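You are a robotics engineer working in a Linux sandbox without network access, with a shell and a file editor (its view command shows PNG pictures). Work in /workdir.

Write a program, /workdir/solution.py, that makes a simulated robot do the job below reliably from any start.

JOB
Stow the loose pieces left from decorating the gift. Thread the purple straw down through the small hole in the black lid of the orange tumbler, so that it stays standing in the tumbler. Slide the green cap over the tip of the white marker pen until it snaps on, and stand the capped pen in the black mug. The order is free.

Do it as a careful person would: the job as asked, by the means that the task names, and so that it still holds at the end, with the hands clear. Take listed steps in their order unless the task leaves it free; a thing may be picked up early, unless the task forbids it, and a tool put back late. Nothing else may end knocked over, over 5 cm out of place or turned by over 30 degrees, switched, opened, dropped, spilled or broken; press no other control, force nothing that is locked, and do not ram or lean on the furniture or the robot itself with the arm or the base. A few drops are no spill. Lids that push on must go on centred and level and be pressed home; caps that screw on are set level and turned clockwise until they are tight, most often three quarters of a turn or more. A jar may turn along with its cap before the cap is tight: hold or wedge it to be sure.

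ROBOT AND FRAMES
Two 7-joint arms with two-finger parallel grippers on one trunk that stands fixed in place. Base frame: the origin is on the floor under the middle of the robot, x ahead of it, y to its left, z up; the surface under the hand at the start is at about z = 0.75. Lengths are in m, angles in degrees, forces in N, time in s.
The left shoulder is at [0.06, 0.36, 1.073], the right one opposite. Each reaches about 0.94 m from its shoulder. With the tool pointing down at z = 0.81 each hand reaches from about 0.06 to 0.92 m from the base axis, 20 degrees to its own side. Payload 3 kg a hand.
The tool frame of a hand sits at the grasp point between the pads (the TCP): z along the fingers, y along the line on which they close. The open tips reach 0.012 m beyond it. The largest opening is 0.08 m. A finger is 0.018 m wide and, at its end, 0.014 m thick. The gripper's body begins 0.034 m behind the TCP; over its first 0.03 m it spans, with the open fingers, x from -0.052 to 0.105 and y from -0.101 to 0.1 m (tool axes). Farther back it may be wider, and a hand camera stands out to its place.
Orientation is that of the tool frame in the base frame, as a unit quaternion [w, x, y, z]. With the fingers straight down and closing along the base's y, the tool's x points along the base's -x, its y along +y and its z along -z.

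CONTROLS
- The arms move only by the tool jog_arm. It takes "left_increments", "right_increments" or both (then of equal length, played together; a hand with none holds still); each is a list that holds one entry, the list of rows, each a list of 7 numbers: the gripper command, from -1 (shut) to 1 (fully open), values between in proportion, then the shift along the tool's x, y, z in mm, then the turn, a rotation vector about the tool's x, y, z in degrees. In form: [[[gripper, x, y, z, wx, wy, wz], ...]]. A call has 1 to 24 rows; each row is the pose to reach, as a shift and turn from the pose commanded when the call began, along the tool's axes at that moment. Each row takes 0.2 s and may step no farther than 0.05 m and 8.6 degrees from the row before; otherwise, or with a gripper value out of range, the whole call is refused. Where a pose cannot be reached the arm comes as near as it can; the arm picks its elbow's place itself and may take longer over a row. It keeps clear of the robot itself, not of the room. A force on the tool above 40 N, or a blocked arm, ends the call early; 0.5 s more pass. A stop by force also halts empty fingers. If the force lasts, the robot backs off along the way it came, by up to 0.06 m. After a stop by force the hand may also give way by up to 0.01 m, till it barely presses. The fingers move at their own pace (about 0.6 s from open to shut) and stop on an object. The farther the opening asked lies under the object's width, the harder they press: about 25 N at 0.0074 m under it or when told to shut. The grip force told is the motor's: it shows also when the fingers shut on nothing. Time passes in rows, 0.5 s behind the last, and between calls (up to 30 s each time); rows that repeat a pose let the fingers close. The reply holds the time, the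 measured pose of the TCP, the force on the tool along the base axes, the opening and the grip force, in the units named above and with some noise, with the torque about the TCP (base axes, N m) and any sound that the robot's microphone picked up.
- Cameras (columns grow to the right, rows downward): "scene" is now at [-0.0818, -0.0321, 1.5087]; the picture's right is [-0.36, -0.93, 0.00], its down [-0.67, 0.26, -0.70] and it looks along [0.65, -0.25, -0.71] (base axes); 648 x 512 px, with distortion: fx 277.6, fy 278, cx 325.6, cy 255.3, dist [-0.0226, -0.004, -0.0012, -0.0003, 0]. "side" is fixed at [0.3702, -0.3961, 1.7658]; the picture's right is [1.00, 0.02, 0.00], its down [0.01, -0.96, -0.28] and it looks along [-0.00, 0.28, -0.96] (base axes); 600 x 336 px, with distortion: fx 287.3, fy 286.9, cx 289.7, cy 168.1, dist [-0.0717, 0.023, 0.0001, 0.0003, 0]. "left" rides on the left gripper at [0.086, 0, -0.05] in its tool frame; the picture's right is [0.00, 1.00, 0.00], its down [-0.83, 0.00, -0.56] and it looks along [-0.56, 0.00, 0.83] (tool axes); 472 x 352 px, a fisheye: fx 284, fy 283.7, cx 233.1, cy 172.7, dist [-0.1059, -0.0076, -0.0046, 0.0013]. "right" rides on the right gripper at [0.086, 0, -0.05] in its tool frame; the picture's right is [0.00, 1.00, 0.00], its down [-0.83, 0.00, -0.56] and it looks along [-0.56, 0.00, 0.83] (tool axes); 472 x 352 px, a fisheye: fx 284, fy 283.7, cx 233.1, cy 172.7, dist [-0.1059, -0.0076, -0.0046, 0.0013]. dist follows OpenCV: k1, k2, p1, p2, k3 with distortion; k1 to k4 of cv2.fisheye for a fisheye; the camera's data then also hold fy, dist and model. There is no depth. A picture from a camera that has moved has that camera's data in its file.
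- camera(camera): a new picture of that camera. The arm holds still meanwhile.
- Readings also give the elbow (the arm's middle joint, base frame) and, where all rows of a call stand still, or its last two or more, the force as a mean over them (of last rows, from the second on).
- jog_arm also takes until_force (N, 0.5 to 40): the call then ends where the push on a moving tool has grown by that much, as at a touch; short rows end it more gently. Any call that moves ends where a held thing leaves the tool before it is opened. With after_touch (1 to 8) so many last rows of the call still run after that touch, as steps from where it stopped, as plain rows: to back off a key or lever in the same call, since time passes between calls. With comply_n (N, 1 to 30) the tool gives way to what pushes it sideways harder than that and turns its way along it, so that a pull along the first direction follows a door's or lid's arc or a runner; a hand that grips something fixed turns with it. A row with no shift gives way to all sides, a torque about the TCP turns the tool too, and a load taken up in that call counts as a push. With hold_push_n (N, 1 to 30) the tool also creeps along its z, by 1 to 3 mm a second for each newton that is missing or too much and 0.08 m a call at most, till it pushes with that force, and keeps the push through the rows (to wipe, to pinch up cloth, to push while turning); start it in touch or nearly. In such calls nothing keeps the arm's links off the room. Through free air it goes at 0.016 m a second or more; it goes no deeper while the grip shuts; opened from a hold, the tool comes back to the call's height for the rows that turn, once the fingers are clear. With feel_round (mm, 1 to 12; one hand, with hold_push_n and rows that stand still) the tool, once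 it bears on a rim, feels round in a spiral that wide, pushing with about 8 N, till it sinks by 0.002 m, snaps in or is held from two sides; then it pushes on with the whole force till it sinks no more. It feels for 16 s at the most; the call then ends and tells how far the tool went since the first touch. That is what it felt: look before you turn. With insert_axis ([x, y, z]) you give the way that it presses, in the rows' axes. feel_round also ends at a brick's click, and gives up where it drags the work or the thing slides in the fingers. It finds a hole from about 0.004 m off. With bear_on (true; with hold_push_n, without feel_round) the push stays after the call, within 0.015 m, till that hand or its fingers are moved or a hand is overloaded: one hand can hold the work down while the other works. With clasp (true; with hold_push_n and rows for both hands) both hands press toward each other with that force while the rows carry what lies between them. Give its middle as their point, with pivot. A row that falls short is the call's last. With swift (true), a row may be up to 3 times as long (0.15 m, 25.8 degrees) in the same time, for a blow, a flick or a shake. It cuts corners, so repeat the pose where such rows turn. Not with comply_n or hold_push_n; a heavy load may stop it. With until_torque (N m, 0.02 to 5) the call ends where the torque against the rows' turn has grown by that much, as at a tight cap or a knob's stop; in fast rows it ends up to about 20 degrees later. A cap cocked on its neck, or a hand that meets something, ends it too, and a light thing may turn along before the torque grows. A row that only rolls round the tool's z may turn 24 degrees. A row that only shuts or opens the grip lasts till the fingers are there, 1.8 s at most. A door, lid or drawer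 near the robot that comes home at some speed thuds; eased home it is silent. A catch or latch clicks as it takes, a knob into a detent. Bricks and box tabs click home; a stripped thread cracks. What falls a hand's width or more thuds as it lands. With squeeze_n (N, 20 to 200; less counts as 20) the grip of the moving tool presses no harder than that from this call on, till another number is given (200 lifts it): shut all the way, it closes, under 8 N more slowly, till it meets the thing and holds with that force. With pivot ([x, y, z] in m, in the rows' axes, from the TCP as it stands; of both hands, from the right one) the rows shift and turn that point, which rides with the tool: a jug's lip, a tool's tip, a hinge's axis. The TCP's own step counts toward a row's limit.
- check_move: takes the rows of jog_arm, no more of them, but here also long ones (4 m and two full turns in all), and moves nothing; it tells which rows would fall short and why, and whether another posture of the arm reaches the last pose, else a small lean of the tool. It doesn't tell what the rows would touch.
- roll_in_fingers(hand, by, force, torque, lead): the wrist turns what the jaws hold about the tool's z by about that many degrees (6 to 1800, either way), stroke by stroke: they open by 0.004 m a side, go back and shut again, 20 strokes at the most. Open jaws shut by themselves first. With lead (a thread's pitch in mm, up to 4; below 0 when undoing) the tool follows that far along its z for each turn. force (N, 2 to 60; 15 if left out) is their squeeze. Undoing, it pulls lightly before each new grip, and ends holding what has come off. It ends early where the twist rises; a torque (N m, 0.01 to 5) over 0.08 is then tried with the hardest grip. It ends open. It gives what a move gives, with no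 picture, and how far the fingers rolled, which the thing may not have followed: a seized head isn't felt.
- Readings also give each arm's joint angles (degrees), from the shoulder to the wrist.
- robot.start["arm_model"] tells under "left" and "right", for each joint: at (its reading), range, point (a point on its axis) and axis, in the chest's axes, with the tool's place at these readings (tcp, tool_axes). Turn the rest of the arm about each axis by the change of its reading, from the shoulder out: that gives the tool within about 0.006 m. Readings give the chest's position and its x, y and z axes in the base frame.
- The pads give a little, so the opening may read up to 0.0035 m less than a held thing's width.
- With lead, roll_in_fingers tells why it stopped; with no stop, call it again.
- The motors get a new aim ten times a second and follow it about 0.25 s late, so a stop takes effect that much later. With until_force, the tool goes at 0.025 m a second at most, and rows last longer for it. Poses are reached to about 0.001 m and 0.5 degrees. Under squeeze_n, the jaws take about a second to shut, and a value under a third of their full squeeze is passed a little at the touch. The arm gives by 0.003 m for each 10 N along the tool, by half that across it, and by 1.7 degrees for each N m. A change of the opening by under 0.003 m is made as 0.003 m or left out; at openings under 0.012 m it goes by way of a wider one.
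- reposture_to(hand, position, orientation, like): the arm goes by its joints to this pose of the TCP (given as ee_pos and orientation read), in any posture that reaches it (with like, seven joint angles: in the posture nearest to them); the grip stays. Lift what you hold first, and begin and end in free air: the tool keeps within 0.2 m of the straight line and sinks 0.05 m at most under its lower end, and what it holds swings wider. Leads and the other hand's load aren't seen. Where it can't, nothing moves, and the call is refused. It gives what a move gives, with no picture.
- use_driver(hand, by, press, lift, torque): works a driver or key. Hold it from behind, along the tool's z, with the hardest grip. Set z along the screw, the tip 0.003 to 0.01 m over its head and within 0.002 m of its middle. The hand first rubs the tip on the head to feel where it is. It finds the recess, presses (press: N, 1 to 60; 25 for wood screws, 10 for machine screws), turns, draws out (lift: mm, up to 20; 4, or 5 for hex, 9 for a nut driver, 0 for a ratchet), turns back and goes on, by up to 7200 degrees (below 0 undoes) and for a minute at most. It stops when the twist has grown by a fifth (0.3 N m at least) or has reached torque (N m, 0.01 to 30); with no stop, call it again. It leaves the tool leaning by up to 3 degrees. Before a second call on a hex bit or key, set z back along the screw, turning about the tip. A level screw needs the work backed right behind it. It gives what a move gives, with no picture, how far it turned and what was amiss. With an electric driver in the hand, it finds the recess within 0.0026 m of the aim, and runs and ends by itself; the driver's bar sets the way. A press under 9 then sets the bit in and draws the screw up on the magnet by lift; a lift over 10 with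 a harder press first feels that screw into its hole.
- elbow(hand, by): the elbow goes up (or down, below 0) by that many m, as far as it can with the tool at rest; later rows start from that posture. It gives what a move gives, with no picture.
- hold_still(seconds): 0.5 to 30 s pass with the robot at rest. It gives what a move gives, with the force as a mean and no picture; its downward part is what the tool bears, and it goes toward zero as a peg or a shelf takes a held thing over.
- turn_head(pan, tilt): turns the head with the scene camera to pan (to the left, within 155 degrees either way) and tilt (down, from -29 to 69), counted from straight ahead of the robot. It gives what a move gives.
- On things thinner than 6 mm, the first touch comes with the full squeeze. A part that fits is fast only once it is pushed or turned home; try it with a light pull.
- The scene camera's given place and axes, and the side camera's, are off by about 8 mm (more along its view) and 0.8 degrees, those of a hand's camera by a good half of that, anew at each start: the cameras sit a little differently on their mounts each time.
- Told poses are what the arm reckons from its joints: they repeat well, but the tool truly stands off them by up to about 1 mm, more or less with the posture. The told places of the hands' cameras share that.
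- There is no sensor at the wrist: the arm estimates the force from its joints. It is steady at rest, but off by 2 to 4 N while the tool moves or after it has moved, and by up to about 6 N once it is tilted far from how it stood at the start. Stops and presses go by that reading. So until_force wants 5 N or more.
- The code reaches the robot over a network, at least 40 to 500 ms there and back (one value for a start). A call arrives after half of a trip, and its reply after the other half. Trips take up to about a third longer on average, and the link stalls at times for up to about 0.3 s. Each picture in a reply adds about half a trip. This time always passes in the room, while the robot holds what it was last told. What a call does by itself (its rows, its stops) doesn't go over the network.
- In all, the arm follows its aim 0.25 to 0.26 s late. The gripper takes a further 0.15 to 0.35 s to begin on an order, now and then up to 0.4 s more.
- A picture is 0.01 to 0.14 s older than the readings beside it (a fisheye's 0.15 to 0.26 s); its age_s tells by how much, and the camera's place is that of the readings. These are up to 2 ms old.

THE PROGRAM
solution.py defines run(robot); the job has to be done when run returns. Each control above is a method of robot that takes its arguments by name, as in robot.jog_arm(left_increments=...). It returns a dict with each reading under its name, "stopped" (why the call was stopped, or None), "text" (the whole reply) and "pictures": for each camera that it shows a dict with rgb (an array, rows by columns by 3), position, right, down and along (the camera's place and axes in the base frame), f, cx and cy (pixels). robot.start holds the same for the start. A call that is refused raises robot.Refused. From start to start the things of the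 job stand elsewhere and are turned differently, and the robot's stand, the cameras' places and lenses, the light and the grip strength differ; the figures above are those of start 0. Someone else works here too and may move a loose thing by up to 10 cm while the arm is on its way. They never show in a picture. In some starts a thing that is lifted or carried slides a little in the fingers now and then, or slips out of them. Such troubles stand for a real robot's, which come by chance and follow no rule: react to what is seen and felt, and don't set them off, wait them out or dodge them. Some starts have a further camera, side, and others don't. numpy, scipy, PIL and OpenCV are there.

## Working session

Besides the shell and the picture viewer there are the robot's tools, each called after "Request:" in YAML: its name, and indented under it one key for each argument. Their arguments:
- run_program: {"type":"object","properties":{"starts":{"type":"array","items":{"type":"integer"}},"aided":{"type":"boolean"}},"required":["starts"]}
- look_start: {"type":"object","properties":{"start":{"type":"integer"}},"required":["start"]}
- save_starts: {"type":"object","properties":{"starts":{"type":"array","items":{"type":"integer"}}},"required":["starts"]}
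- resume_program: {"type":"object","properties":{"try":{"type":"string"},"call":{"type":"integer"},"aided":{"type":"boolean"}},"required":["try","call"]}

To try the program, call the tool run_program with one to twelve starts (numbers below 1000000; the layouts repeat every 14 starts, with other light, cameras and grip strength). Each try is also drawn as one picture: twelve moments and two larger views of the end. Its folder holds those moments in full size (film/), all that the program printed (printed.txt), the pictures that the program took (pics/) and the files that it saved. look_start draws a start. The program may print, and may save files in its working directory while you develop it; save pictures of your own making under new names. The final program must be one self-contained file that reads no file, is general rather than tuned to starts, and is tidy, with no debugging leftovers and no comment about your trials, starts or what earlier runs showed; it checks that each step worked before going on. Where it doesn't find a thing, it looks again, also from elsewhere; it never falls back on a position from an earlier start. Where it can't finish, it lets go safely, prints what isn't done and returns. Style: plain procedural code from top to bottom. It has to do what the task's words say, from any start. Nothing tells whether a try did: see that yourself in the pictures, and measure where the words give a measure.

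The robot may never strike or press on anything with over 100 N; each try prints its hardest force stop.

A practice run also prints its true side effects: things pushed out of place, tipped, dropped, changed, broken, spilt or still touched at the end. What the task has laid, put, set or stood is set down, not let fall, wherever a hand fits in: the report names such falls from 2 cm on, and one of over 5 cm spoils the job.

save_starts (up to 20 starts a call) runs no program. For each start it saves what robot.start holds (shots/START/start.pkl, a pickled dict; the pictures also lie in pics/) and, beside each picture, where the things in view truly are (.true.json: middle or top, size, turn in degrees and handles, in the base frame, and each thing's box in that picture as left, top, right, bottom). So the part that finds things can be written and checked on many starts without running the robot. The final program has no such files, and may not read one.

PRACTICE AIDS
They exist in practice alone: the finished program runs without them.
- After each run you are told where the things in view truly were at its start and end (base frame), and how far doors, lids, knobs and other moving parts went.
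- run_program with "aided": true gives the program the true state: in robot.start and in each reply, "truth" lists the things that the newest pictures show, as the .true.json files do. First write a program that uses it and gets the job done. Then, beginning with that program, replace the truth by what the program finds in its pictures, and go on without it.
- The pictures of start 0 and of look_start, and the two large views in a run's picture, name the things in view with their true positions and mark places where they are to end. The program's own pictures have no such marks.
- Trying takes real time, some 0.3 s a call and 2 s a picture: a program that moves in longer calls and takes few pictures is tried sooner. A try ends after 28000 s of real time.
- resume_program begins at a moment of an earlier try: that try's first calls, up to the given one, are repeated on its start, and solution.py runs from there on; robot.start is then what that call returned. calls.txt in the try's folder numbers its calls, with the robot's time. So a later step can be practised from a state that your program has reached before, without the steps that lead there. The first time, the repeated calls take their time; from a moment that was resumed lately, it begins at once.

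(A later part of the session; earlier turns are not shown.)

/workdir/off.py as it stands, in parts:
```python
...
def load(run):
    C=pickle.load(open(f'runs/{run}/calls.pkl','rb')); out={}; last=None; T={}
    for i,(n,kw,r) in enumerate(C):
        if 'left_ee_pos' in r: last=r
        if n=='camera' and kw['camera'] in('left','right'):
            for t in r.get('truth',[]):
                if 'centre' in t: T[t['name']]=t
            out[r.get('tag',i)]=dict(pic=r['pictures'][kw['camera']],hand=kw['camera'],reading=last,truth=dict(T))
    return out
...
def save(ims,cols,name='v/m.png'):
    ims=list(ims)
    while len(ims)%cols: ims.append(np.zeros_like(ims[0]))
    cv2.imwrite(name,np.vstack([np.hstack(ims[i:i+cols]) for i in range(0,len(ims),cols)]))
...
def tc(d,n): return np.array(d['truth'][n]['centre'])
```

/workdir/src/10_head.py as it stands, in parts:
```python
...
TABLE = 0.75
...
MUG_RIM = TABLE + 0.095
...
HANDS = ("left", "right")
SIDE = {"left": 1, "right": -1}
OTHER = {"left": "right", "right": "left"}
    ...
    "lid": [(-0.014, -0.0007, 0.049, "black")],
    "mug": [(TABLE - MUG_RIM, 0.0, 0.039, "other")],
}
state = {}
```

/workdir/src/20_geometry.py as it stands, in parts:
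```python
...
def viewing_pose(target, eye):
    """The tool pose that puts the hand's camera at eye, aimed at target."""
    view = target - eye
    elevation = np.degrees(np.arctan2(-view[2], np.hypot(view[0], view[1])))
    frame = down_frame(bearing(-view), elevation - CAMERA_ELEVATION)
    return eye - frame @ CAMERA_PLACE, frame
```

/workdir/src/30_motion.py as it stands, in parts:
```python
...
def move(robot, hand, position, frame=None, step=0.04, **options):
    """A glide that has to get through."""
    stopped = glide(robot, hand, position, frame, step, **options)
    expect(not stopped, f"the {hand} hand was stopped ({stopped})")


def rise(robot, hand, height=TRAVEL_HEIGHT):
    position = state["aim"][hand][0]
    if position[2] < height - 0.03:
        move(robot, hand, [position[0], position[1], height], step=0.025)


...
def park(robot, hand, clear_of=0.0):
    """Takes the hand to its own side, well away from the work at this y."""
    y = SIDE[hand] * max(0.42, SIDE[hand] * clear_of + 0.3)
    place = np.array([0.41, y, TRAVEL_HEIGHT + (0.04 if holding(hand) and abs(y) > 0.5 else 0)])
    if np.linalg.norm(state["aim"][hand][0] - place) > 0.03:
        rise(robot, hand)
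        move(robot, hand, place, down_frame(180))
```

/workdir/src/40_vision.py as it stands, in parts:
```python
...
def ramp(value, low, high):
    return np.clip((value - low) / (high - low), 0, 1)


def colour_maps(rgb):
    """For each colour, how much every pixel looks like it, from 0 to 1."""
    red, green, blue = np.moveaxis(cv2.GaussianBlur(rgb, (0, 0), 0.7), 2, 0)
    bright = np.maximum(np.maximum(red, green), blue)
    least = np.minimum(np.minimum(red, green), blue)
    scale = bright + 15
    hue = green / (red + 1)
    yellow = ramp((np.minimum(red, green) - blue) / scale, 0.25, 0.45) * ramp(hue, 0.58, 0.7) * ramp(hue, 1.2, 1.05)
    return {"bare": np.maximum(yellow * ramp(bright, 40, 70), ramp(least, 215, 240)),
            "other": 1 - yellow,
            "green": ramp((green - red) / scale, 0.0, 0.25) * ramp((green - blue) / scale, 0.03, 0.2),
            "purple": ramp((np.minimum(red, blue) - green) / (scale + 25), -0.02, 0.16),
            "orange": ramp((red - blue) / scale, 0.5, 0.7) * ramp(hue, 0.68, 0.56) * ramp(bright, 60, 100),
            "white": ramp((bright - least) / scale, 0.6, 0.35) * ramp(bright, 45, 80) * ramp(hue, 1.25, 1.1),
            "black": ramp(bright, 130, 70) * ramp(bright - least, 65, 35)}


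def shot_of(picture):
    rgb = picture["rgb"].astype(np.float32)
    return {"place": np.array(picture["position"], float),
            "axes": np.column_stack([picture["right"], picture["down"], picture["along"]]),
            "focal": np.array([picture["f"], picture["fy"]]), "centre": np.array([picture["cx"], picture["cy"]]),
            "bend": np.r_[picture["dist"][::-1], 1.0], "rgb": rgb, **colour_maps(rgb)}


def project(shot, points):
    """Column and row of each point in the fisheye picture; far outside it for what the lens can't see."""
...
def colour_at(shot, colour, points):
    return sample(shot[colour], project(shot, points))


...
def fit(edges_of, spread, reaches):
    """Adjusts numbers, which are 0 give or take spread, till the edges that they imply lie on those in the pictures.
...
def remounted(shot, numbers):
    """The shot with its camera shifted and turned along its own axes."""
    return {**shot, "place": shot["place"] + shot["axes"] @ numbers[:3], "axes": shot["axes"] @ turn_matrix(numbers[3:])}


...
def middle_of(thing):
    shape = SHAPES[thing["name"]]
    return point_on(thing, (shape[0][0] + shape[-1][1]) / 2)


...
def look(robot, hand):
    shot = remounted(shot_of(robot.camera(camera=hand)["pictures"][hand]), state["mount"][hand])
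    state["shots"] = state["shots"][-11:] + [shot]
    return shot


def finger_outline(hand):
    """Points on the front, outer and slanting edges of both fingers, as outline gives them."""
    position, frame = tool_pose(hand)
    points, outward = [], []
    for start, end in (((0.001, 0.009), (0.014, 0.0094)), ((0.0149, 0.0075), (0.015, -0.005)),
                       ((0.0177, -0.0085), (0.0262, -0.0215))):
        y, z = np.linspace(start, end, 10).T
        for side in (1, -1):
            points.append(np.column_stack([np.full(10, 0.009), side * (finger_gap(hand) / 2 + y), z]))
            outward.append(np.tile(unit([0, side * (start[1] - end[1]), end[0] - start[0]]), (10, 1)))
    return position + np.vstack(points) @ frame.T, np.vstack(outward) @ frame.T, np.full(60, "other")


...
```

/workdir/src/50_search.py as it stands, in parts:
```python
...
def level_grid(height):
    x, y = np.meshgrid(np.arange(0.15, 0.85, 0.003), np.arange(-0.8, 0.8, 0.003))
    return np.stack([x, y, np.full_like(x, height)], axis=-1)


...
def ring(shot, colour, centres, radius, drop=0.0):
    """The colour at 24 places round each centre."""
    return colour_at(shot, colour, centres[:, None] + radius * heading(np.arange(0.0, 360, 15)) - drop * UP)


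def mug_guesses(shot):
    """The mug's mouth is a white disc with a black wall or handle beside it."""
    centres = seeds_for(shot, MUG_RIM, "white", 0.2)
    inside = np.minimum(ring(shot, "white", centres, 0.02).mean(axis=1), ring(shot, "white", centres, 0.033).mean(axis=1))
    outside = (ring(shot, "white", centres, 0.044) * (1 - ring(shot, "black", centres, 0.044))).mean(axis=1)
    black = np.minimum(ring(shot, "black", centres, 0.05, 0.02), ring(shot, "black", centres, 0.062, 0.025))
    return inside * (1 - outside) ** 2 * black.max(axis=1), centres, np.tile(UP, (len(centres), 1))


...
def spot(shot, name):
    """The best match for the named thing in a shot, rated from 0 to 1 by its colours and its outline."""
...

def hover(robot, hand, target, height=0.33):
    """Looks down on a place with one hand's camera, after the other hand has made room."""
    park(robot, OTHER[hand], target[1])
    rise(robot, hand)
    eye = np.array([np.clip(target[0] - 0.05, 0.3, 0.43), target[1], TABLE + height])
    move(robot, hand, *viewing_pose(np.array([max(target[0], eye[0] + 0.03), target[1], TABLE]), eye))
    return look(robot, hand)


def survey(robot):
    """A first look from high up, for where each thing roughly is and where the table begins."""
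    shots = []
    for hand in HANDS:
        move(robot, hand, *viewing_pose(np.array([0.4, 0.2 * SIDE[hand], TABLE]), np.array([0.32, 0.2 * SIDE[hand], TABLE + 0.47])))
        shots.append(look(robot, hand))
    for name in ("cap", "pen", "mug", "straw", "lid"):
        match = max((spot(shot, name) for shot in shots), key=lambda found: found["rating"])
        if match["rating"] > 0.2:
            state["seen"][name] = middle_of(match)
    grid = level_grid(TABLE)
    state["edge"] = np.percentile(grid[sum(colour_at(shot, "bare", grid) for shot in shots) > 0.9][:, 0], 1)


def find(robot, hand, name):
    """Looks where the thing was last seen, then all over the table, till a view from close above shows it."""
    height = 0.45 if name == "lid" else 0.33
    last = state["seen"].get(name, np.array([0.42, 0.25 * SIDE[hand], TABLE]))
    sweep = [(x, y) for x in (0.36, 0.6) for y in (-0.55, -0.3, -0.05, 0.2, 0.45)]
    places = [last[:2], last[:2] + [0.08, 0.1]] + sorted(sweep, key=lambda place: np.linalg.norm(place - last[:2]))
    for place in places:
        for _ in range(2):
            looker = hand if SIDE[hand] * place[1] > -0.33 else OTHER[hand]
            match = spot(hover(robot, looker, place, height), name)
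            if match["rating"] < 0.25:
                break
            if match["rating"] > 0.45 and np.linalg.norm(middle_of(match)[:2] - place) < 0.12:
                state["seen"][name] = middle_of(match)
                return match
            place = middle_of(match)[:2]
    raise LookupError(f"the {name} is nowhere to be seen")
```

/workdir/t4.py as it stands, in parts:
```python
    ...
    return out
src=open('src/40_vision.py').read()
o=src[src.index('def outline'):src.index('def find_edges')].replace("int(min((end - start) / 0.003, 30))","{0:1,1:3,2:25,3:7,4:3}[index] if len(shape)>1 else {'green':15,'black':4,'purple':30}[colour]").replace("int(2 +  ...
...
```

Request:
run_program:
  starts: [14,15,16,20,22,23,24,25]
  aided: true

```text
start 14: the program ran to its end; ended at 31 s after 20 calls; force stops 0; side effects: none; picture: runs/008_start14/film.png
truly, at the start (base frame, m): straw middle [0.422, -0.481, 0.754], turned -157.0 degrees; straw hole top [0.45, -0.1, 0.754], turned -100.0 degrees; marker pen middle [0.399, 0.129, 0.758], turned 1.0 degrees; mug top [0.583, 0.191, 0.757], turned -89.0 degrees; candy corn plush toy middle [0.753, 0.142, 0.894]; pouch of peanut butter cups middle [0.655, -0.275, 0.847], turned -112.0 degrees; tumbler lid middle [0.45, -0.1, 0.92], turned -90.0 degrees; mug middle [0.583, 0.173, 0.797], turned -89.0 degrees; black bath bomb box middle [0.748, 0.102, 0.804], turned -79.0 degrees; navy box lid middle [0.856, 0.116, 0.862], turned -78.0 degrees; pouch of crispy chocolates middle [0.8, -0.365, 0.845], turned -102.0 degrees; halloween tumbler middle [0.45, -0.1, 0.836], turned -90.0 degrees; bath bomb box flap middle [0.773, -0.022, 0.803], turned to 0.0 degrees (shut 0.0, open 150.0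); marker cap middle [0.417, 0.16, 0.773], turned -90.0 degrees; navy gift box middle [0.856, 0.116, 0.816], turned -78.0 degrees; candy jar lid middle [0.8, -0.55, 0.862], turned -90.0 degrees
truly, at the end (base frame, m): straw middle [0.422, -0.481, 0.754], turned -157.0 degrees; straw hole top [0.45, -0.1, 0.754], turned -100.0 degrees; marker pen middle [0.399, 0.129, 0.758], turned 1.0 degrees; mug top [0.583, 0.191, 0.757], turned -89.0 degrees; wooden gift tag middle [0.59, 0.325, 0.752], turned -82.0 degrees; marker cap middle [0.417, 0.16, 0.773], turned -90.0 degrees; mug middle [0.583, 0.173, 0.797], turned -89.0 degrees; pouch of peanut butter cups middle [0.655, -0.275, 0.847], turned -112.0 degrees; wooden gift tag middle [0.67, 0.35, 0.752], turned -140.0 degrees; wrapped peanut butter cup middle [0.664, -0.646, 0.762], turned 70.0 degrees; wrapped peanut butter cup middle [0.648, -0.687, 0.762], turned 110.0 degrees; candy bowl middle [0.68, -0.675, 0.781], turned -90.0 degrees; tumbler lid middle [0.45, -0.1, 0.92], turned -90.0 degrees; wrapped peanut butter cup middle [0.683, -0.679, 0.762], turned -90.0 degrees; wrapped peanut butter cup middle [0.702, -0.65, 0.762], turned 30.0 degrees; boo basket middle [0.715, 0.61, 0.846], turned -87.0 degrees
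truly, parts that move: bath bomb box flap turns from 0 (shut) to 150 (open) degrees: 0 at the start, 0 to 0 on the way, 0 at the end

start 15: the program ran to its end; ended at 34 s after 20 calls; force stops 0; side effects: none; picture: runs/008_start15/film.png
truly, at the start (base frame, m): straw middle [0.337, -0.282, 0.754], turned 67.0 degrees; straw hole top [0.45, -0.05, 0.754], turned -100.0 degrees; marker pen middle [0.399, 0.179, 0.758], turned 1.0 degrees; mug top [0.577, 0.131, 0.757], turned -148.0 degrees; pouch of peanut butter cups middle [0.655, -0.225, 0.847], turned -112.0 degrees; tumbler lid middle [0.45, -0.05, 0.92], turned -90.0 degrees; candy corn plush toy middle [0.753, 0.192, 0.894]; halloween tumbler middle [0.45, -0.05, 0.836], turned -90.0 degrees; mug middle [0.562, 0.121, 0.797], turned -148.0 degrees; black bath bomb box middle [0.748, 0.152, 0.804], turned -79.0 degrees; marker cap middle [0.417, 0.21, 0.773], turned -90.0 degrees; wooden gift tag middle [0.59, 0.375, 0.752], turned -82.0 degrees; pouch of crispy chocolates middle [0.8, -0.315, 0.845], turned -102.0 degrees; navy box lid middle [0.856, 0.166, 0.862], turned -78.0 degrees; wooden gift tag middle [0.67, 0.4, 0.752], turned -140.0 degrees; bath bomb box flap middle [0.773, 0.028, 0.803], turned to 0.0 degrees (shut 0.0, open 150.0)
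truly, at the end (base frame, m): straw middle [0.337, -0.282, 0.754], turned 67.0 degrees; straw hole top [0.45, -0.05, 0.754], turned -100.0 degrees; marker pen middle [0.399, 0.179, 0.758], turned 1.0 degrees; mug top [0.577, 0.131, 0.757], turned -148.0 degrees; tumbler lid middle [0.45, -0.05, 0.92], turned -90.0 degrees; halloween tumbler middle [0.45, -0.05, 0.836], turned -90.0 degrees; marker cap middle [0.417, 0.21, 0.773], turned -90.0 degrees; wooden gift tag middle [0.59, 0.375, 0.752], turned -82.0 degrees; pouch of peanut butter cups middle [0.655, -0.225, 0.847], turned -112.0 degrees; wooden gift tag middle [0.67, 0.4, 0.752], turned -140.0 degrees; mug middle [0.562, 0.121, 0.797], turned -148.0 degrees; boo basket middle [0.715, 0.66, 0.846], turned -87.0 degrees
truly, parts that move: bath bomb box flap turns from 0 (shut) to 150 (open) degrees: 0 at the start, 0 to 0 on the way, 0 at the end

start 16: the program ran to its end; ended at 34 s after 20 calls; force stops 0; side effects: none; picture: runs/008_start16/film.png
truly, at the start (base frame, m): straw middle [0.37, -0.263, 0.754], turned 73.0 degrees; straw hole top [0.45, 0.0, 0.754], turned -100.0 degrees; marker pen middle [0.399, 0.229, 0.758], turned 1.0 degrees; mug top [0.558, 0.226, 0.757], turned -160.0 degrees; mug middle [0.541, 0.22, 0.797], turned -160.0 degrees; pouch of peanut butter cups middle [0.655, -0.175, 0.847], turned -112.0 degrees; marker cap middle [0.417, 0.26, 0.773], turned -90.0 degrees; candy corn plush toy middle [0.753, 0.242, 0.894]; wooden gift tag middle [0.59, 0.425, 0.752], turned -82.0 degrees; black bath bomb box middle [0.748, 0.202, 0.804], turned -79.0 degrees; tumbler lid middle [0.45, 0.0, 0.92], turned -90.0 degrees; wooden gift tag middle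 [0.67, 0.45, 0.752], turned -140.0 degrees; pouch of crispy chocolates middle [0.8, -0.265, 0.845], turned -102.0 degrees; halloween tumbler middle [0.45, 0.0, 0.836], turned -90.0 degrees; navy box lid middle [0.856, 0.216, 0.862], turned -78.0 degrees; bath bomb box flap middle [0.773, 0.078, 0.803], turned to 0.0 degrees (shut 0.0, open 150.0)
truly, at the end (base frame, m): straw middle [0.37, -0.263, 0.754], turned 73.0 degrees; straw hole top [0.45, 0.0, 0.754], turned -100.0 degrees; marker pen middle [0.399, 0.229, 0.758], turned 1.0 degrees; mug top [0.558, 0.226, 0.757], turned -160.0 degrees; marker cap middle [0.417, 0.26, 0.773], turned -90.0 degrees; tumbler lid middle [0.45, 0.0, 0.92], turned -90.0 degrees; wooden gift tag middle [0.59, 0.425, 0.752], turned -82.0 degrees; mug middle [0.541, 0.22, 0.797], turned -160.0 degrees; halloween tumbler middle [0.45, 0.0, 0.836], turned -90.0 degrees; pouch of peanut butter cups middle [0.655, -0.175, 0.847], turned -112.0 degrees; wooden gift tag middle [0.67, 0.45, 0.752], turned -140.0 degrees; black bath bomb box middle [0.748, 0.202, 0.804], turned -79.0 degrees; candy corn plush toy middle [0.753, 0.242, 0.894]
truly, parts that move: bath bomb box flap turns from 0 (shut) to 150 (open) degrees: 0 at the start, 0 to 0 on the way, 0 at the end

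start 20: the program ran to its end; ended at 26 s after 20 calls; force stops 0; side effects: none; picture: runs/008_start20/film.png
truly, at the start (base frame, m): straw middle [0.378, -0.274, 0.754], turned 35.0 degrees; straw hole top [0.4, 0.0, 0.754], turned -100.0 degrees; marker pen middle [0.349, 0.229, 0.758], turned 1.0 degrees; mug top [0.502, 0.318, 0.757], turned -139.0 degrees; tumbler lid middle [0.4, 0.0, 0.92], turned -90.0 degrees; mug middle [0.489, 0.306, 0.797], turned -139.0 degrees; candy corn plush toy middle [0.703, 0.242, 0.894]; wooden gift tag middle [0.54, 0.425, 0.752], turned -82.0 degrees; wooden gift tag middle [0.62, 0.45, 0.752], turned -140.0 degrees; halloween tumbler middle [0.4, 0.0, 0.836], turned -90.0 degrees; black bath bomb box middle [0.698, 0.202, 0.804], turned -79.0 degrees; pouch of peanut butter cups middle [0.605, -0.175, 0.847], turned -112.0 degrees; navy box lid middle [0.806, 0.216, 0.862], turned -78.0 degrees; marker cap middle [0.367, 0.26, 0.773], turned -90.0 degrees; navy gift box middle [0.806, 0.216, 0.816], turned -78.0 degrees; bath bomb box flap middle [0.723, 0.078, 0.803], turned to 0.0 degrees (shut 0.0, open 150.0)
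truly, at the end (base frame, m): straw middle [0.378, -0.274, 0.754], turned 35.0 degrees; straw hole top [0.4, 0.0, 0.754], turned -100.0 degrees; marker pen middle [0.349, 0.229, 0.758], turned 1.0 degrees; mug middle [0.489, 0.306, 0.797], turned -139.0 degrees; wooden gift tag middle [0.54, 0.425, 0.752], turned -82.0 degrees; marker cap middle [0.367, 0.26, 0.773], turned -90.0 degrees; tumbler lid middle [0.4, 0.0, 0.92], turned -90.0 degrees; pouch of peanut butter cups middle [0.605, -0.175, 0.847], turned -112.0 degrees; wooden gift tag middle [0.62, 0.45, 0.752], turned -140.0 degrees; halloween tumbler middle [0.4, 0.0, 0.836], turned -90.0 degrees; candy corn plush toy middle [0.703, 0.242, 0.894]; black bath bomb box middle [0.698, 0.202, 0.804], turned -79.0 degrees; pouch of crispy chocolates middle [0.75, -0.265, 0.845], turned -102.0 degrees; boo basket middle [0.665, 0.71, 0.846], turned -87.0 degrees; candy jar lid middle [0.75, -0.45, 0.862], turned -90.0 degrees; wrapped peanut butter cup middle [0.598, -0.587, 0.762], turned 110.0 degrees
truly, parts that move: bath bomb box flap turns from 0 (shut) to 150 (open) degrees: 0 at the start, 0 to 0 on the way, 0 at the end

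start 22: the program ran to its end; ended at 26 s after 20 calls; force stops 0; side effects: none; picture: runs/008_start22/film.png
truly, at the start (base frame, m): straw middle [0.404, -0.322, 0.754], turned -62.0 degrees; straw hole top [0.45, 0.0, 0.754], turned -100.0 degrees; marker pen middle [0.399, 0.229, 0.758], turned 1.0 degrees; mug top [0.543, 0.294, 0.757], turned 28.0 degrees; pouch of peanut butter cups middle [0.655, -0.175, 0.847], turned -112.0 degrees; mug middle [0.559, 0.302, 0.797], turned 28.0 degrees; pouch of crispy chocolates middle [0.8, -0.265, 0.845], turned -102.0 degrees; candy corn plush toy middle [0.753, 0.242, 0.894]; tumbler lid middle [0.45, 0.0, 0.92], turned -90.0 degrees; wooden gift tag middle [0.59, 0.425, 0.752], turned -82.0 degrees; wooden gift tag middle [0.67, 0.45, 0.752], turned -140.0 degrees; marker cap middle [0.417, 0.26, 0.773], turned -90.0 degrees; candy jar lid middle [0.8, -0.45, 0.862], turned -90.0 degrees; halloween tumbler middle [0.45, 0.0, 0.836], turned -90.0 degrees; black bath bomb box middle [0.748, 0.202, 0.804], turned -79.0 degrees; navy box lid middle [0.856, 0.216, 0.862], turned -78.0 degrees
truly, at the end (base frame, m): straw middle [0.404, -0.322, 0.754], turned -62.0 degrees; straw hole top [0.45, 0.0, 0.754], turned -100.0 degrees; marker pen middle [0.399, 0.229, 0.758], turned 1.0 degrees; mug top [0.543, 0.294, 0.757], turned 28.0 degrees; marker cap middle [0.417, 0.26, 0.773], turned -90.0 degrees; mug middle [0.559, 0.302, 0.797], turned 28.0 degrees; wooden gift tag middle [0.59, 0.425, 0.752], turned -82.0 degrees; pouch of peanut butter cups middle [0.655, -0.175, 0.847], turned -112.0 degrees; tumbler lid middle [0.45, 0.0, 0.92], turned -90.0 degrees; wooden gift tag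 middle [0.67, 0.45, 0.752], turned -140.0 degrees; halloween tumbler middle [0.45, 0.0, 0.836], turned -90.0 degrees; wrapped peanut butter cup middle [0.648, -0.587, 0.762], turned 110.0 degrees; candy bowl middle [0.68, -0.575, 0.781], turned -90.0 degrees; pouch of crispy chocolates middle [0.8, -0.265, 0.845], turned -102.0 degrees; wrapped peanut butter cup middle [0.702, -0.55, 0.762], turned 30.0 degrees; black bath bomb box middle [0.748, 0.202, 0.804], turned -79.0 degrees
truly, parts that move: bath bomb box flap turns from 0 (shut) to 150 (open) degrees: 0 at the start, 0 to 0 on the way, 0 at the end

start 23: the program ran to its end; ended at 24 s after 20 calls; force stops 0; side effects: none; picture: runs/008_start23/film.png
truly, at the start (base frame, m): straw middle [0.383, -0.418, 0.754], turned 141.0 degrees; straw hole top [0.45, 0.0, 0.754], turned -100.0 degrees; marker pen middle [0.399, 0.229, 0.758], turned 1.0 degrees; mug top [0.538, 0.177, 0.757], turned -65.0 degrees; tumbler lid middle [0.45, 0.0, 0.92], turned -90.0 degrees; pouch of peanut butter cups middle [0.655, -0.175, 0.847], turned -112.0 degrees; mug middle [0.546, 0.161, 0.797], turned -65.0 degrees; candy corn plush toy middle [0.753, 0.242, 0.894]; halloween tumbler middle [0.45, 0.0, 0.836], turned -90.0 degrees; black bath bomb box middle [0.748, 0.202, 0.804], turned -79.0 degrees; marker cap middle [0.417, 0.26, 0.773], turned -90.0 degrees; bath bomb box flap middle [0.773, 0.078, 0.803], turned to 0.0 degrees (shut 0.0, open 150.0); navy box lid middle [0.856, 0.216, 0.862], turned -78.0 degrees; pouch of crispy chocolates middle [0.8, -0.265, 0.845], turned -102.0 degrees; candy jar lid middle [0.8, -0.45, 0.862], turned -90.0 degrees; wooden gift tag middle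 [0.59, 0.425, 0.752], turned -82.0 degrees
truly, at the end (base frame, m): straw middle [0.383, -0.418, 0.754], turned 141.0 degrees; straw hole top [0.45, 0.0, 0.754], turned -100.0 degrees; marker pen middle [0.399, 0.229, 0.758], turned 1.0 degrees; marker cap middle [0.417, 0.26, 0.773], turned -90.0 degrees; wooden gift tag middle [0.59, 0.425, 0.752], turned -82.0 degrees; mug middle [0.546, 0.161, 0.797], turned -65.0 degrees; wooden gift tag middle [0.67, 0.45, 0.752], turned -140.0 degrees; wrapped peanut butter cup middle [0.664, -0.546, 0.762], turned 70.0 degrees; wrapped peanut butter cup middle [0.648, -0.587, 0.762], turned 110.0 degrees; pouch of peanut butter cups middle [0.655, -0.175, 0.847], turned -112.0 degrees; candy bowl middle [0.68, -0.575, 0.781], turned -90.0 degrees; wrapped peanut butter cup middle [0.683, -0.579, 0.762], turned -90.0 degrees; wrapped peanut butter cup middle [0.702, -0.55, 0.762], turned 30.0 degrees; tumbler lid middle [0.45, 0.0, 0.92], turned -90.0 degrees; wrapped peanut butter cup middle [0.691, -0.609, 0.762], turned -50.0 degrees; candy jar lid middle [0.8, -0.45, 0.862], turned -90.0 degrees
truly, parts that move: bath bomb box flap turns from 0 (shut) to 150 (open) degrees: 0 at the start, 0 to 0 on the way, 0 at the end

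start 24: the program ran to its end; ended at 32 s after 22 calls; force stops 0; side effects: none; picture: runs/008_start24/film.png
truly, at the start (base frame, m): straw middle [0.503, -0.404, 0.754], turned -30.0 degrees; straw hole top [0.5, -0.05, 0.754], turned -100.0 degrees; marker pen middle [0.449, 0.179, 0.758], turned 1.0 degrees; tumbler lid middle [0.5, -0.05, 0.92], turned -90.0 degrees; halloween tumbler middle [0.5, -0.05, 0.836], turned -90.0 degrees; marker cap middle [0.467, 0.21, 0.773], turned -90.0 degrees; mug middle [0.594, 0.172, 0.797], turned -19.0 degrees; pouch of peanut butter cups middle [0.705, -0.225, 0.847], turned -112.0 degrees; wooden gift tag middle [0.64, 0.375, 0.752], turned -82.0 degrees; black bath bomb box middle [0.798, 0.152, 0.804], turned -79.0 degrees; candy corn plush toy middle [0.803, 0.192, 0.894]; wooden gift tag middle [0.72, 0.4, 0.752], turned -140.0 degrees; pouch of crispy chocolates middle [0.85, -0.315, 0.845], turned -102.0 degrees; bath bomb box flap middle [0.823, 0.028, 0.803], turned to 0.0 degrees (shut 0.0, open 150.0)
truly, at the end (base frame, m): straw middle [0.503, -0.404, 0.754], turned -30.0 degrees; straw hole top [0.5, -0.05, 0.754], turned -100.0 degrees; marker pen middle [0.449, 0.179, 0.758], turned 1.0 degrees; marker cap middle [0.467, 0.21, 0.773], turned -90.0 degrees; pouch of peanut butter cups middle [0.705, -0.225, 0.847], turned -112.0 degrees; wooden gift tag middle [0.64, 0.375, 0.752], turned -82.0 degrees; mug middle [0.594, 0.172, 0.797], turned -19.0 degrees; tumbler lid middle [0.5, -0.05, 0.92], turned -90.0 degrees; wrapped peanut butter cup middle [0.714, -0.596, 0.762], turned 70.0 degrees; wrapped peanut butter cup middle [0.698, -0.637, 0.762], turned 110.0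 degrees; wooden gift tag middle [0.72, 0.4, 0.752], turned -140.0 degrees; candy bowl middle [0.73, -0.625, 0.781], turned -90.0 degrees; halloween tumbler middle [0.5, -0.05, 0.836], turned -90.0 degrees; candy jar lid middle [0.85, -0.5, 0.862], turned -90.0 degrees; wrapped peanut butter cup middle [0.753, -0.599, 0.762], turned 30.0 degrees; wrapped peanut butter cup middle [0.733, -0.629, 0.762], turned -90.0 degrees
truly, parts that move: bath bomb box flap turns from 0 (shut) to 150 (open) degrees: 0 at the start, 0 to 0 on the way, 0 at the end

start 25: the program ran to its end; ended at 30 s after 20 calls; force stops 0; side effects: none; picture: runs/008_start25/film.png
truly, at the start (base frame, m): straw middle [0.421, -0.449, 0.754], turned -177.0 degrees; marker pen middle [0.399, 0.179, 0.758], turned 1.0 degrees; mug top [0.542, 0.132, 0.757], turned -88.0 degrees; mug middle [0.543, 0.114, 0.797], turned -88.0 degrees; tumbler lid middle [0.45, -0.05, 0.92], turned -90.0 degrees; marker cap middle [0.417, 0.21, 0.773], turned -90.0 degrees; pouch of peanut butter cups middle [0.655, -0.225, 0.847], turned -112.0 degrees; halloween tumbler middle [0.45, -0.05, 0.836], turned -90.0 degrees; candy corn plush toy middle [0.753, 0.192, 0.894]; black bath bomb box middle [0.748, 0.152, 0.804], turned -79.0 degrees; wooden gift tag middle [0.59, 0.375, 0.752], turned -82.0 degrees; bath bomb box flap middle [0.773, 0.028, 0.803], turned to 0.0 degrees (shut 0.0, open 150.0); navy box lid middle [0.856, 0.166, 0.862], turned -78.0 degrees; pouch of crispy chocolates middle [0.8, -0.315, 0.845], turned -102.0 degrees; wooden gift tag middle [0.67, 0.4, 0.752], turned -140.0 degrees; navy gift box middle [0.856, 0.166, 0.816], turned -78.0 degrees
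truly, at the end (base frame, m): straw middle [0.421, -0.449, 0.754], turned -177.0 degrees; straw hole top [0.45, -0.05, 0.754], turned -100.0 degrees; marker pen middle [0.399, 0.179, 0.758], turned 1.0 degrees; mug top [0.542, 0.132, 0.757], turned -88.0 degrees; marker cap middle [0.417, 0.21, 0.773], turned -90.0 degrees; wooden gift tag middle [0.59, 0.375, 0.752], turned -82.0 degrees; wooden gift tag middle [0.67, 0.4, 0.752], turned -140.0 degrees; pouch of peanut butter cups middle [0.655, -0.225, 0.847], turned -112.0 degrees; wrapped peanut butter cup middle [0.664, -0.596, 0.762], turned 70.0 degrees; wrapped peanut butter cup middle [0.648, -0.637, 0.762], turned 110.0 degrees; mug middle [0.543, 0.114, 0.797], turned -88.0 degrees; candy bowl middle [0.68, -0.625, 0.781], turned -90.0 degrees; wrapped peanut butter cup middle [0.683, -0.629, 0.762], turned -90.0 degrees; wrapped peanut butter cup middle [0.702, -0.6, 0.762], turned 30.0 degrees; candy jar lid middle [0.8, -0.5, 0.862], turned -90.0 degrees; tumbler lid middle [0.45, -0.05, 0.92], turned -90.0 degrees
truly, parts that move: bath bomb box flap turns from 0 (shut) to 150 (open) degrees: 0 at the start, 0 to 0 on the way, 0 at the end
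```

```bash
cd /workdir && python3 - <<'E'
s=open('off.py').read()
s=s.replace("""                if 'centre' in t: T[t['name']]=t""","""                if 'centre' in t: T[t['name']]=t
                elif t['name']=='mug': T['mugtop']={'centre':t['top']}""")
s=s.replace("last=None; T={}","last=None; T={}\n    for n,kw,r in C[::-1]:\n        for t in r.get('truth',[]):\n            if 'centre' in t: T[t['name']]=t\n            elif t['name']=='mug': T['mugtop']={'centre':t['top']}")
s+='''
def mounts(D):
    M={}
    for h in HANDS:
        best=(0,None)
        for d in [d for d in D.values() if d['hand']==h][:1]:
            state['reading']=d['reading']; sh=shot_of(d['pic']); e=finger_outline(h)
            v,(q,)=fit(lambda own:[(remounted(sh,own),*e)],[0.005]*3+[0.007]*3,(30,15,6,3,3))
            if q>best[0]: best=(q,v)
        M[h]=best[1]; M[h+'q']=best[0]
    return M
TN={'pen':'marker pen','cap':'marker cap','straw':'straw','mug':'mugtop','lid':'tumbler lid'}
'''
open('off.py','w').write(s)
E
cat > t8.py <<'E'
exec(open('off.py').read())
import sys
ims=[]
for run in sorted(glob.glob('runs/008*')):
    D=load(run[5:]); M=mounts(D); print(run,round(M['leftq'],2),round(M['rightq'],2))
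    for k,d in list(D.items())[-7:]:
        sh=remounted(shot_of(d['pic']),M[d['hand']]); line=f"  {k:3d}{d['hand'][0]}"; t0=time.time()
        for n in TN:
            r=spot(sh,n)
            if TN[n] not in d['truth']: line+=f" | {n} ?{r['rating']:.2f}    "; continue
            c=tc(d,TN[n]); px=project(sh,c); vis=(20<px[0]<452 and 10<px[1]<300)
            e=np.linalg.norm((middle_of(r)-c)[:2])*1000 if r['rating'] else 0
            line+=f" | {n} {'v' if vis else ' '}{r['rating']:.2f}{'^' if n=='cap' and r['rating'] and r['axis'][2]<-.9 else ' '}{e:3.0f}" if (vis or r['rating']>.15) else ' |'+' '*(11+len(n))
        print(line,f'{time.time()-t0:.1f}')
        if run[-2:] in('14','20','24'): ims.append(cv2.resize(sh['rgb'][:,:,::-1].astype('uint8'),None,fx=.57,fy=.57))
save(ims,7)
E
python3 t8.py
```

```text
runs/008_start14 1.0 1.0
    6l | pen v0.58   2 | cap v0.98^  2 |                 | mug v0.16   3 | lid v1.00   3 2.0
    8r | pen v0.28   6 | cap v0.94^  4 | straw v0.40   8 | mug v0.27   5 | lid v0.97   2 1.8
   11l | pen v0.34   7 | cap v0.95^  2 | straw v0.41   3 | mug v0.23   3 | lid v0.33   0 2.2
   13l | pen v0.74   2 | cap v0.88^  1 |                 | mug v0.21   2 |               1.9
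   15l | pen v0.75   1 | cap v1.00^  1 |                 | mug v0.22   3 |               1.8
   17l | pen v0.93   1 | cap v1.00^  1 |                 | mug  0.16   4 | lid  0.30   2 1.8
   20r |               | cap  0.19 540 | straw v0.98   3 |               |               1.4
runs/008_start15 1.0 1.0
    6l | pen v0.37   1 | cap v1.00^  2 | straw v0.00   0 | mug v0.42   2 | lid v1.00   1 1.2
    8r | pen v0.31  12 | cap v0.95  15 | straw v0.89   3 | mug v0.21   2 | lid v0.49   2 1.3
   11l | pen v0.32   8 | cap v0.95^  2 | straw v0.86   2 | mug v0.25 256 | lid v0.42   1 1.6
   13l | pen v0.74   1 | cap v0.81^  0 |                 | mug v0.43   1 | lid  0.49   1 1.3
   15l | pen v0.86   1 | cap v0.96^  0 |                 | mug v0.29   3 |               1.3
   17l | pen v0.87   1 | cap v0.98^  1 |                 | mug  0.18   2 | lid  0.31   2 1.5
   20r |               |               | straw v0.95   2 | mug v0.12 265 | lid v0.06 279 1.2
runs/008_start16 0.98 0.87
    6l | pen v0.67   6 | cap v0.98^  7 | straw v0.22   7 | mug v0.38   5 | lid v0.70   3 1.5
    8r | pen v0.29  14 | cap v0.95  19 | straw v0.74   3 | mug v0.32   6 | lid v0.64   1 1.4
   11l | pen v0.34  12 | cap v0.98^  6 | straw v0.79   5 | mug v0.26   5 | lid v0.33   3 1.2
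   13l | pen v0.50   4 | cap v0.84^  4 |                 | mug v0.36   3 |               1.2
   15l | pen v0.92   4 | cap v0.98^  3 |                 | mug v0.28   3 |               0.9
   17l | pen v0.90   4 | cap v1.00^  4 |                 | mug v0.23   3 |               0.8
   20r |               |               | straw v0.96   2 |               |               0.7
runs/008_start20 0.98 0.91
    6l | pen v0.69   4 | cap v1.00^  4 | straw v0.00   0 | mug v0.32   3 | lid v0.90   4 1.2
    8r | pen v0.37  13 | cap v0.98  16 | straw v0.79   4 | mug v0.32   3 | lid v0.94   2 1.3
   11l | pen v0.33   8 | cap v0.94^  4 | straw v0.70   5 | mug v0.29   2 | lid v0.35   2 1.0
   13l | pen v0.81   4 | cap v0.97^  3 |                 | mug v0.27   1 |               1.1
   15l | pen v0.91   3 | cap v1.00^  2 |                 | mug v0.30   2 |               1.1
   17l | pen v0.95   3 | cap v1.00^  3 |                 | mug v0.29   2 | lid  0.27   2 1.0
   20r |               | cap  0.25^543 | straw v0.97   3 |               |               1.6
runs/008_start22 0.88 0.95
    6l | pen v0.64   3 | cap v1.00^  2 |                 | mug v0.25   3 | lid v0.77   3 1.4
    8r | pen v0.33  11 | cap v0.97  15 | straw v0.81   3 | mug v0.23   4 | lid v0.68   1 2.0
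   11l | pen v0.32   7 | cap v0.88^  2 | straw v0.66   3 | mug v0.26   2 | lid v0.40   1 2.0
   13l | pen v0.72   2 | cap v0.98^  2 |                 | mug v0.27   2 |               2.0
   15l | pen v0.84   2 | cap v1.00^  1 |                 | mug v0.33   2 |               2.1
   17l | pen v0.87   2 | cap v1.00^  1 |                 | mug v0.33   3 | lid  0.41   3 1.6
   20r |               | cap  0.25^543 | straw v0.96   2 |               |               2.0
runs/008_start23 0.83 0.9
    6l | pen v0.73   1 | cap v1.00^  2 |                 | mug v0.33   1 | lid v0.65   1 2.9
    8r | pen v0.32  16 | cap v0.95  21 | straw v0.83   1 | mug v0.48   8 | lid v0.65   1 4.1
   11l | pen v0.34   9 | cap v0.95^  2 | straw v0.05  37 | mug v0.24   2 | lid v0.33   0 3.8
   13l | pen v0.81   1 | cap v0.66^  1 |                 | mug v0.25   1 | lid  0.36   1 3.1
   15l | pen v0.91   0 | cap v1.00^  0 |                 | mug v0.17   1 |               1.8
   17l | pen v0.83   0 | cap v1.00^  1 |                 | mug v0.24   1 | lid  0.23   1 2.1
   20r |               | cap  0.25 534 | straw v0.94   1 |               |               1.6
runs/008_start24 0.87 0.98
    6l | pen v0.67   1 | cap v0.98^  2 |                 | mug v0.10 289 | lid v0.67   1 1.6
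    8r | pen v0.26   7 | cap v0.98  11 | straw v0.44   6 | mug v0.22 473 | lid v0.56   3 3.4
   11l | pen v0.30   8 | cap v0.90^  3 | straw v0.35   4 | mug v0.37   1 | lid v0.48   1 2.7
   14l | pen v0.27  13 | cap  0.91^  1 | straw v0.00   0 |               |               1.5
   17l | pen v0.84   2 | cap v1.00^  2 |                 | mug v0.10 148 |               2.3
   19l | pen v0.91   1 | cap v1.00^  2 |                 | mug v0.17   1 | lid  0.23   2 2.6
   22r |               | cap  0.21^540 | straw v0.97   3 |               |               2.2
runs/008_start25 0.97 1.0
    6l | pen v0.45   5 | cap v1.00^  5 |                 | mug v0.22   4 | lid v1.00   5 1.4
    8r | pen v0.31  15 | cap v0.92^  5 | straw v0.62   5 | mug v0.47   7 | lid v0.50   2 1.9
   11l | pen v0.33   5 | cap v0.99^  5 | straw v0.10  11 | mug v0.33   2 | lid v0.38   2 1.7
   13l | pen v0.81   2 | cap v0.81^  2 |                 | mug v0.19   1 | lid  0.30   3 2.1
   15l | pen v0.94   3 | cap v0.85^  3 |                 | mug v0.25   3 |               2.7
   17l | pen v0.95   3 | cap v0.96^  3 |                 | mug v0.25   3 | lid  0.18   4 2.1
   20r |               | cap  0.29^535 | straw v0.97   2 | mug  0.17 417 |               1.4
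```

View /workdir/v/m.png

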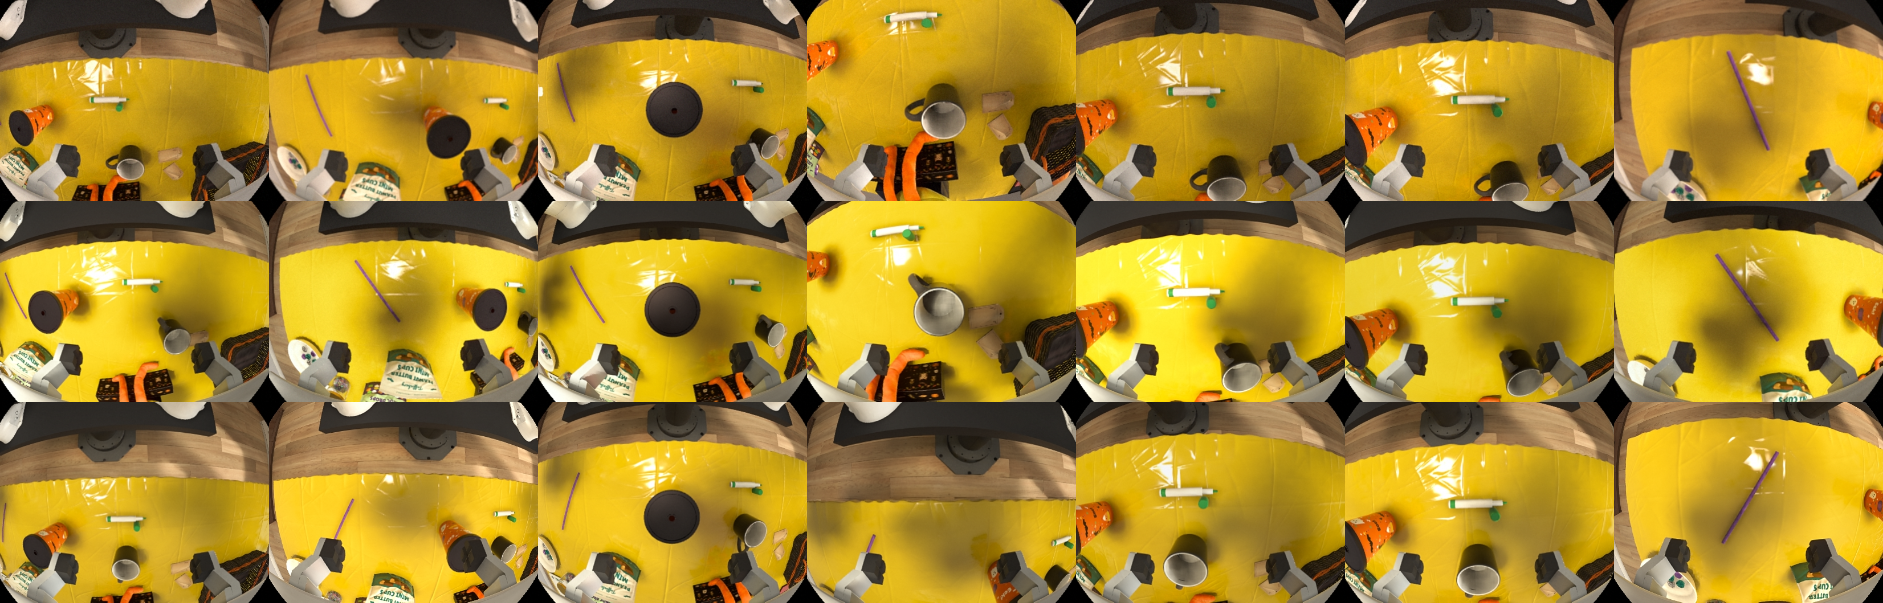

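```bash
cd /workdir && cat > t9.py <<'E'
exec(open('off.py').read())
ims=[]
for run in sorted(glob.glob('runs/008*')):
    D=load(run[5:]); M=mounts(D); L=list(D.values())[-7:]
    row=[]
    for d,n in((L[0],'mug'),(L[4],'mug'),(L[0],'lid'),(L[1],'lid')):
        sh=remounted(shot_of(d['pic']),M[d['hand']])
        c=tc(d,TN[n]) if TN[n] in d['truth'] else tc(d,'mug'); c[2]=MUG_RIM if n=='mug' else .92
        x,y=project(sh,c); 
        a=cv2.getRectSubPix(sh['rgb'][:,:,::-1].copy(),(100,100),(float(x),float(y)))
        m=cv2.getRectSubPix(np.dstack([sh['white'],sh['bare']*.5,sh['black']]).astype('float32')*255,(100,100),(float(x),float(y)))
        row+= [a,m]
    ims.append(cv2.resize(np.hstack(row).astype('uint8'),None,fx=1.15,fy=1.15))
save(ims,2)
E
python3 t9.py
```

```text
(no output)
```

View /workdir/v/m.png

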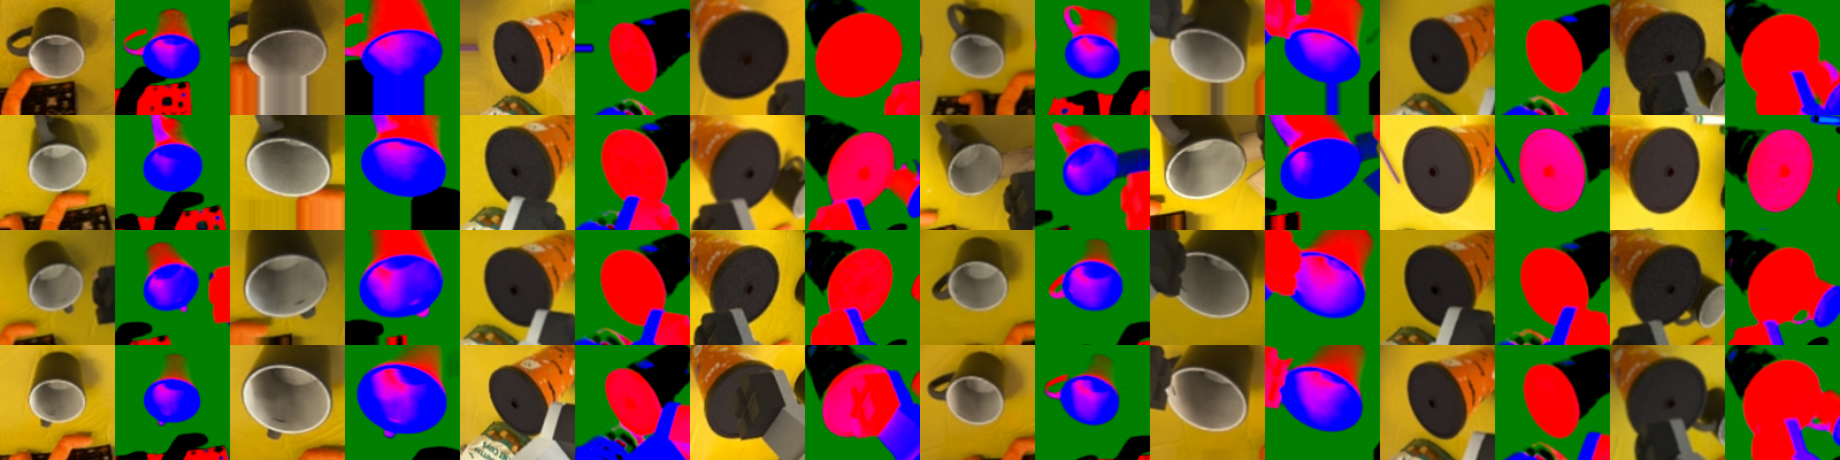

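```bash
cd /workdir && python3 - <<'E'
s=open('src/10_head.py').read()
s=s.replace('''[(TABLE - MUG_RIM, 0.0, 0.039, "other")]''','''[(-0.001, 0.0, 0.0385, "white")]''')
open('src/10_head.py','w').write(s)
s=open('src/40_vision.py').read()
s=s.replace('''            "other": 1 - yellow,
''','''            "finger": 1 - yellow,
''').replace('np.full(60, "other")','np.full(60, "finger")').replace("ramp(bright - least, 65, 35)","ramp(bright - least, 75, 45)")
open('src/40_vision.py','w').write(s)
s=open('src/50_search.py').read()
s=s.replace('''    black = np.minimum(ring(shot, "black", centres, 0.05, 0.02), ring(shot, "black", centres, 0.062, 0.025))
    return inside * (1 - outside) ** 2 * black.max(axis=1), centres''','''    black = np.maximum(ring(shot, "black", centres, 0.055, 0.02), ring(shot, "black", centres, 0.039, 0.03))
    return inside * (1 - outside) * (0.3 + 0.7 * np.sort(black, axis=1)[:, -1]), centres''')
a=s.index('def hover'); 
s=s[:a]+'''def hover(robot, hand, target, height=0.33):
    """Looks down on a place with one hand's camera, after the other hand has made room."""
    park(robot, OTHER[hand], target[1])
    rise(robot, hand)
    eye = np.array([np.clip(target[0] - 0.06, 0.3, 0.43), target[1], TABLE + height])
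    move(robot, hand, *viewing_pose(np.array([max(target[0], eye[0] + 0.03), target[1], TABLE]), eye))
    return look(robot, hand)


def survey(robot):
    """A first look from high up, for where each thing roughly is and where the table begins."""
    shots = []
    for hand in HANDS:
        eye = np.array([0.36, 0.2 * SIDE[hand], TABLE + 0.47])
        move(robot, hand, *viewing_pose(eye + [0.14, 0, -0.47], eye))
        shots.append(look(robot, hand))
    for name in ("cap", "pen", "mug", "straw", "lid"):
        match = max((spot(shot, name) for shot in shots), key=lambda found: found["rating"])
        if match["rating"] > 0.3:
            state["seen"][name] = middle_of(match)
    grid = level_grid(TABLE)
    state["edge"] = np.percentile(grid[sum(colour_at(shot, "bare", grid) for shot in shots) > 0.9][:, 0], 1)


def find(robot, hand, name):
    """Looks where the thing was last seen, then all over the table, till a view from close above shows it."""
    height, aside = {"lid": (0.47, [0.05, 0.15]), "mug": (0.36, [0, 0.09])}.get(name, (0.33, [0, 0]))
    last = state["seen"].get(name, np.array([0.42, 0.25 * SIDE[hand], TABLE]))[:2]
    sweep = [np.array([x, y]) for x in (0.36, 0.6) for y in (-0.55, -0.3, -0.05, 0.2, 0.45)]
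    for place in [last, last + [0.08, 0.1]] + sorted(sweep, key=lambda other: np.linalg.norm(other - last)):
        for _ in range(2):
            looker = hand if SIDE[hand] * place[1] > -0.33 else OTHER[hand]
            match = spot(hover(robot, looker, place + aside, height), name)
            if match["rating"] < 0.3:
                break
            if match["rating"] > 0.5 and np.linalg.norm(middle_of(match)[:2] - place) < 0.1:
                state["seen"][name] = middle_of(match)
                return match
            place = middle_of(match)[:2]
    raise LookupError(f"the {name} is nowhere to be seen")
'''
open('src/50_search.py','w').write(s)
E
sed -i 's/for n in TN:/for n in sys.argv[1:]:/' t8.py; python3 t8.py mug lid
```

```text
runs/008_start14 1.0 1.0
    6l | mug v0.98   2 | lid v1.00   3 1.0
    8r | mug v0.75   8 | lid v0.97   3 0.6
   11l | mug v0.73   1 | lid v0.33   0 0.7
   13l | mug v0.93   1 |               0.7
   15l | mug v0.72   1 |               0.6
   17l | mug  0.47   1 | lid  0.29   2 0.5
   20r |               |               0.4
runs/008_start15 1.0 1.0
    6l | mug v0.94   1 | lid v1.00   1 0.5
    8r | mug v0.65   3 | lid v0.49   2 0.8
   11l | mug v0.24 113 | lid v0.42   1 1.4
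   13l | mug v0.94   1 | lid  0.50   1 0.8
   15l | mug v0.87   2 |               0.4
   17l | mug  0.47   1 | lid  0.29   2 0.7
   20r | mug v0.15 264 | lid v0.06 279 0.7
runs/008_start16 0.98 0.87
    6l | mug v1.00   5 | lid v0.70   3 1.0
    8r | mug v0.61   1 | lid v0.63   0 1.2
   11l | mug v0.65   5 | lid v0.33   3 0.7
   13l | mug v0.87   2 |               0.4
   15l | mug v0.99   2 |               0.3
   17l | mug v0.71   3 |               0.4
   20r | mug  0.17 683 |               0.5
runs/008_start20 0.98 0.91
    6l | mug v0.92   3 | lid v0.97   4 0.5
    8r | mug v0.73   2 | lid v0.97   2 0.6
   11l | mug v0.76   3 | lid v0.35   2 0.5
   13l | mug v0.65   2 |               0.5
   15l | mug v0.92   1 |               0.7
   17l | mug v0.89   1 | lid  0.33   2 0.4
   20r |               |               0.6
runs/008_start22 0.88 0.95
    6l | mug v0.95   2 | lid v0.77   3 0.6
    8r | mug v0.78   1 | lid v0.68   1 0.6
   11l | mug v0.81   1 | lid v0.40   1 0.8
   13l | mug v0.80   2 |               0.5
   15l | mug v0.92   2 |               0.6
   17l | mug v0.91   2 | lid  0.42   3 0.5
   20r | mug  0.21 387 |               0.9
runs/008_start23 0.83 0.9
    6l | mug v0.96   1 | lid v0.65   1 0.5
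    8r | mug v0.67   2 | lid v0.64   1 0.6
   11l | mug v0.42   2 | lid v0.33   0 1.2
   13l | mug v0.69   1 | lid  0.39   1 0.9
   15l | mug v0.59   1 |               0.7
   17l | mug v0.90   1 | lid  0.22   1 0.5
   20r |               |               0.5
runs/008_start24 0.87 0.98
    6l | mug v0.82   0 | lid v0.64   1 0.8
    8r | mug v0.67   4 | lid v0.57   3 0.9
   11l | mug v1.00   1 | lid v0.48   1 0.5
   14l |               |               0.8
   17l | mug v0.92   1 |               0.5
   19l | mug v0.92   1 | lid  0.23   2 0.7
   22r | mug  0.17 403 |               0.5
runs/008_start25 0.97 1.0
    6l | mug v0.97   4 | lid v1.00   5 0.9
    8r | mug v0.63   2 | lid v0.49   2 0.7
   11l | mug v0.52   3 | lid v0.38   2 0.9
   13l | mug v0.62   2 | lid  0.33   3 0.6
   15l | mug v0.93   3 |               0.4
   17l | mug v0.95   3 | lid  0.17   4 0.8
   20r |               |               0.8
```

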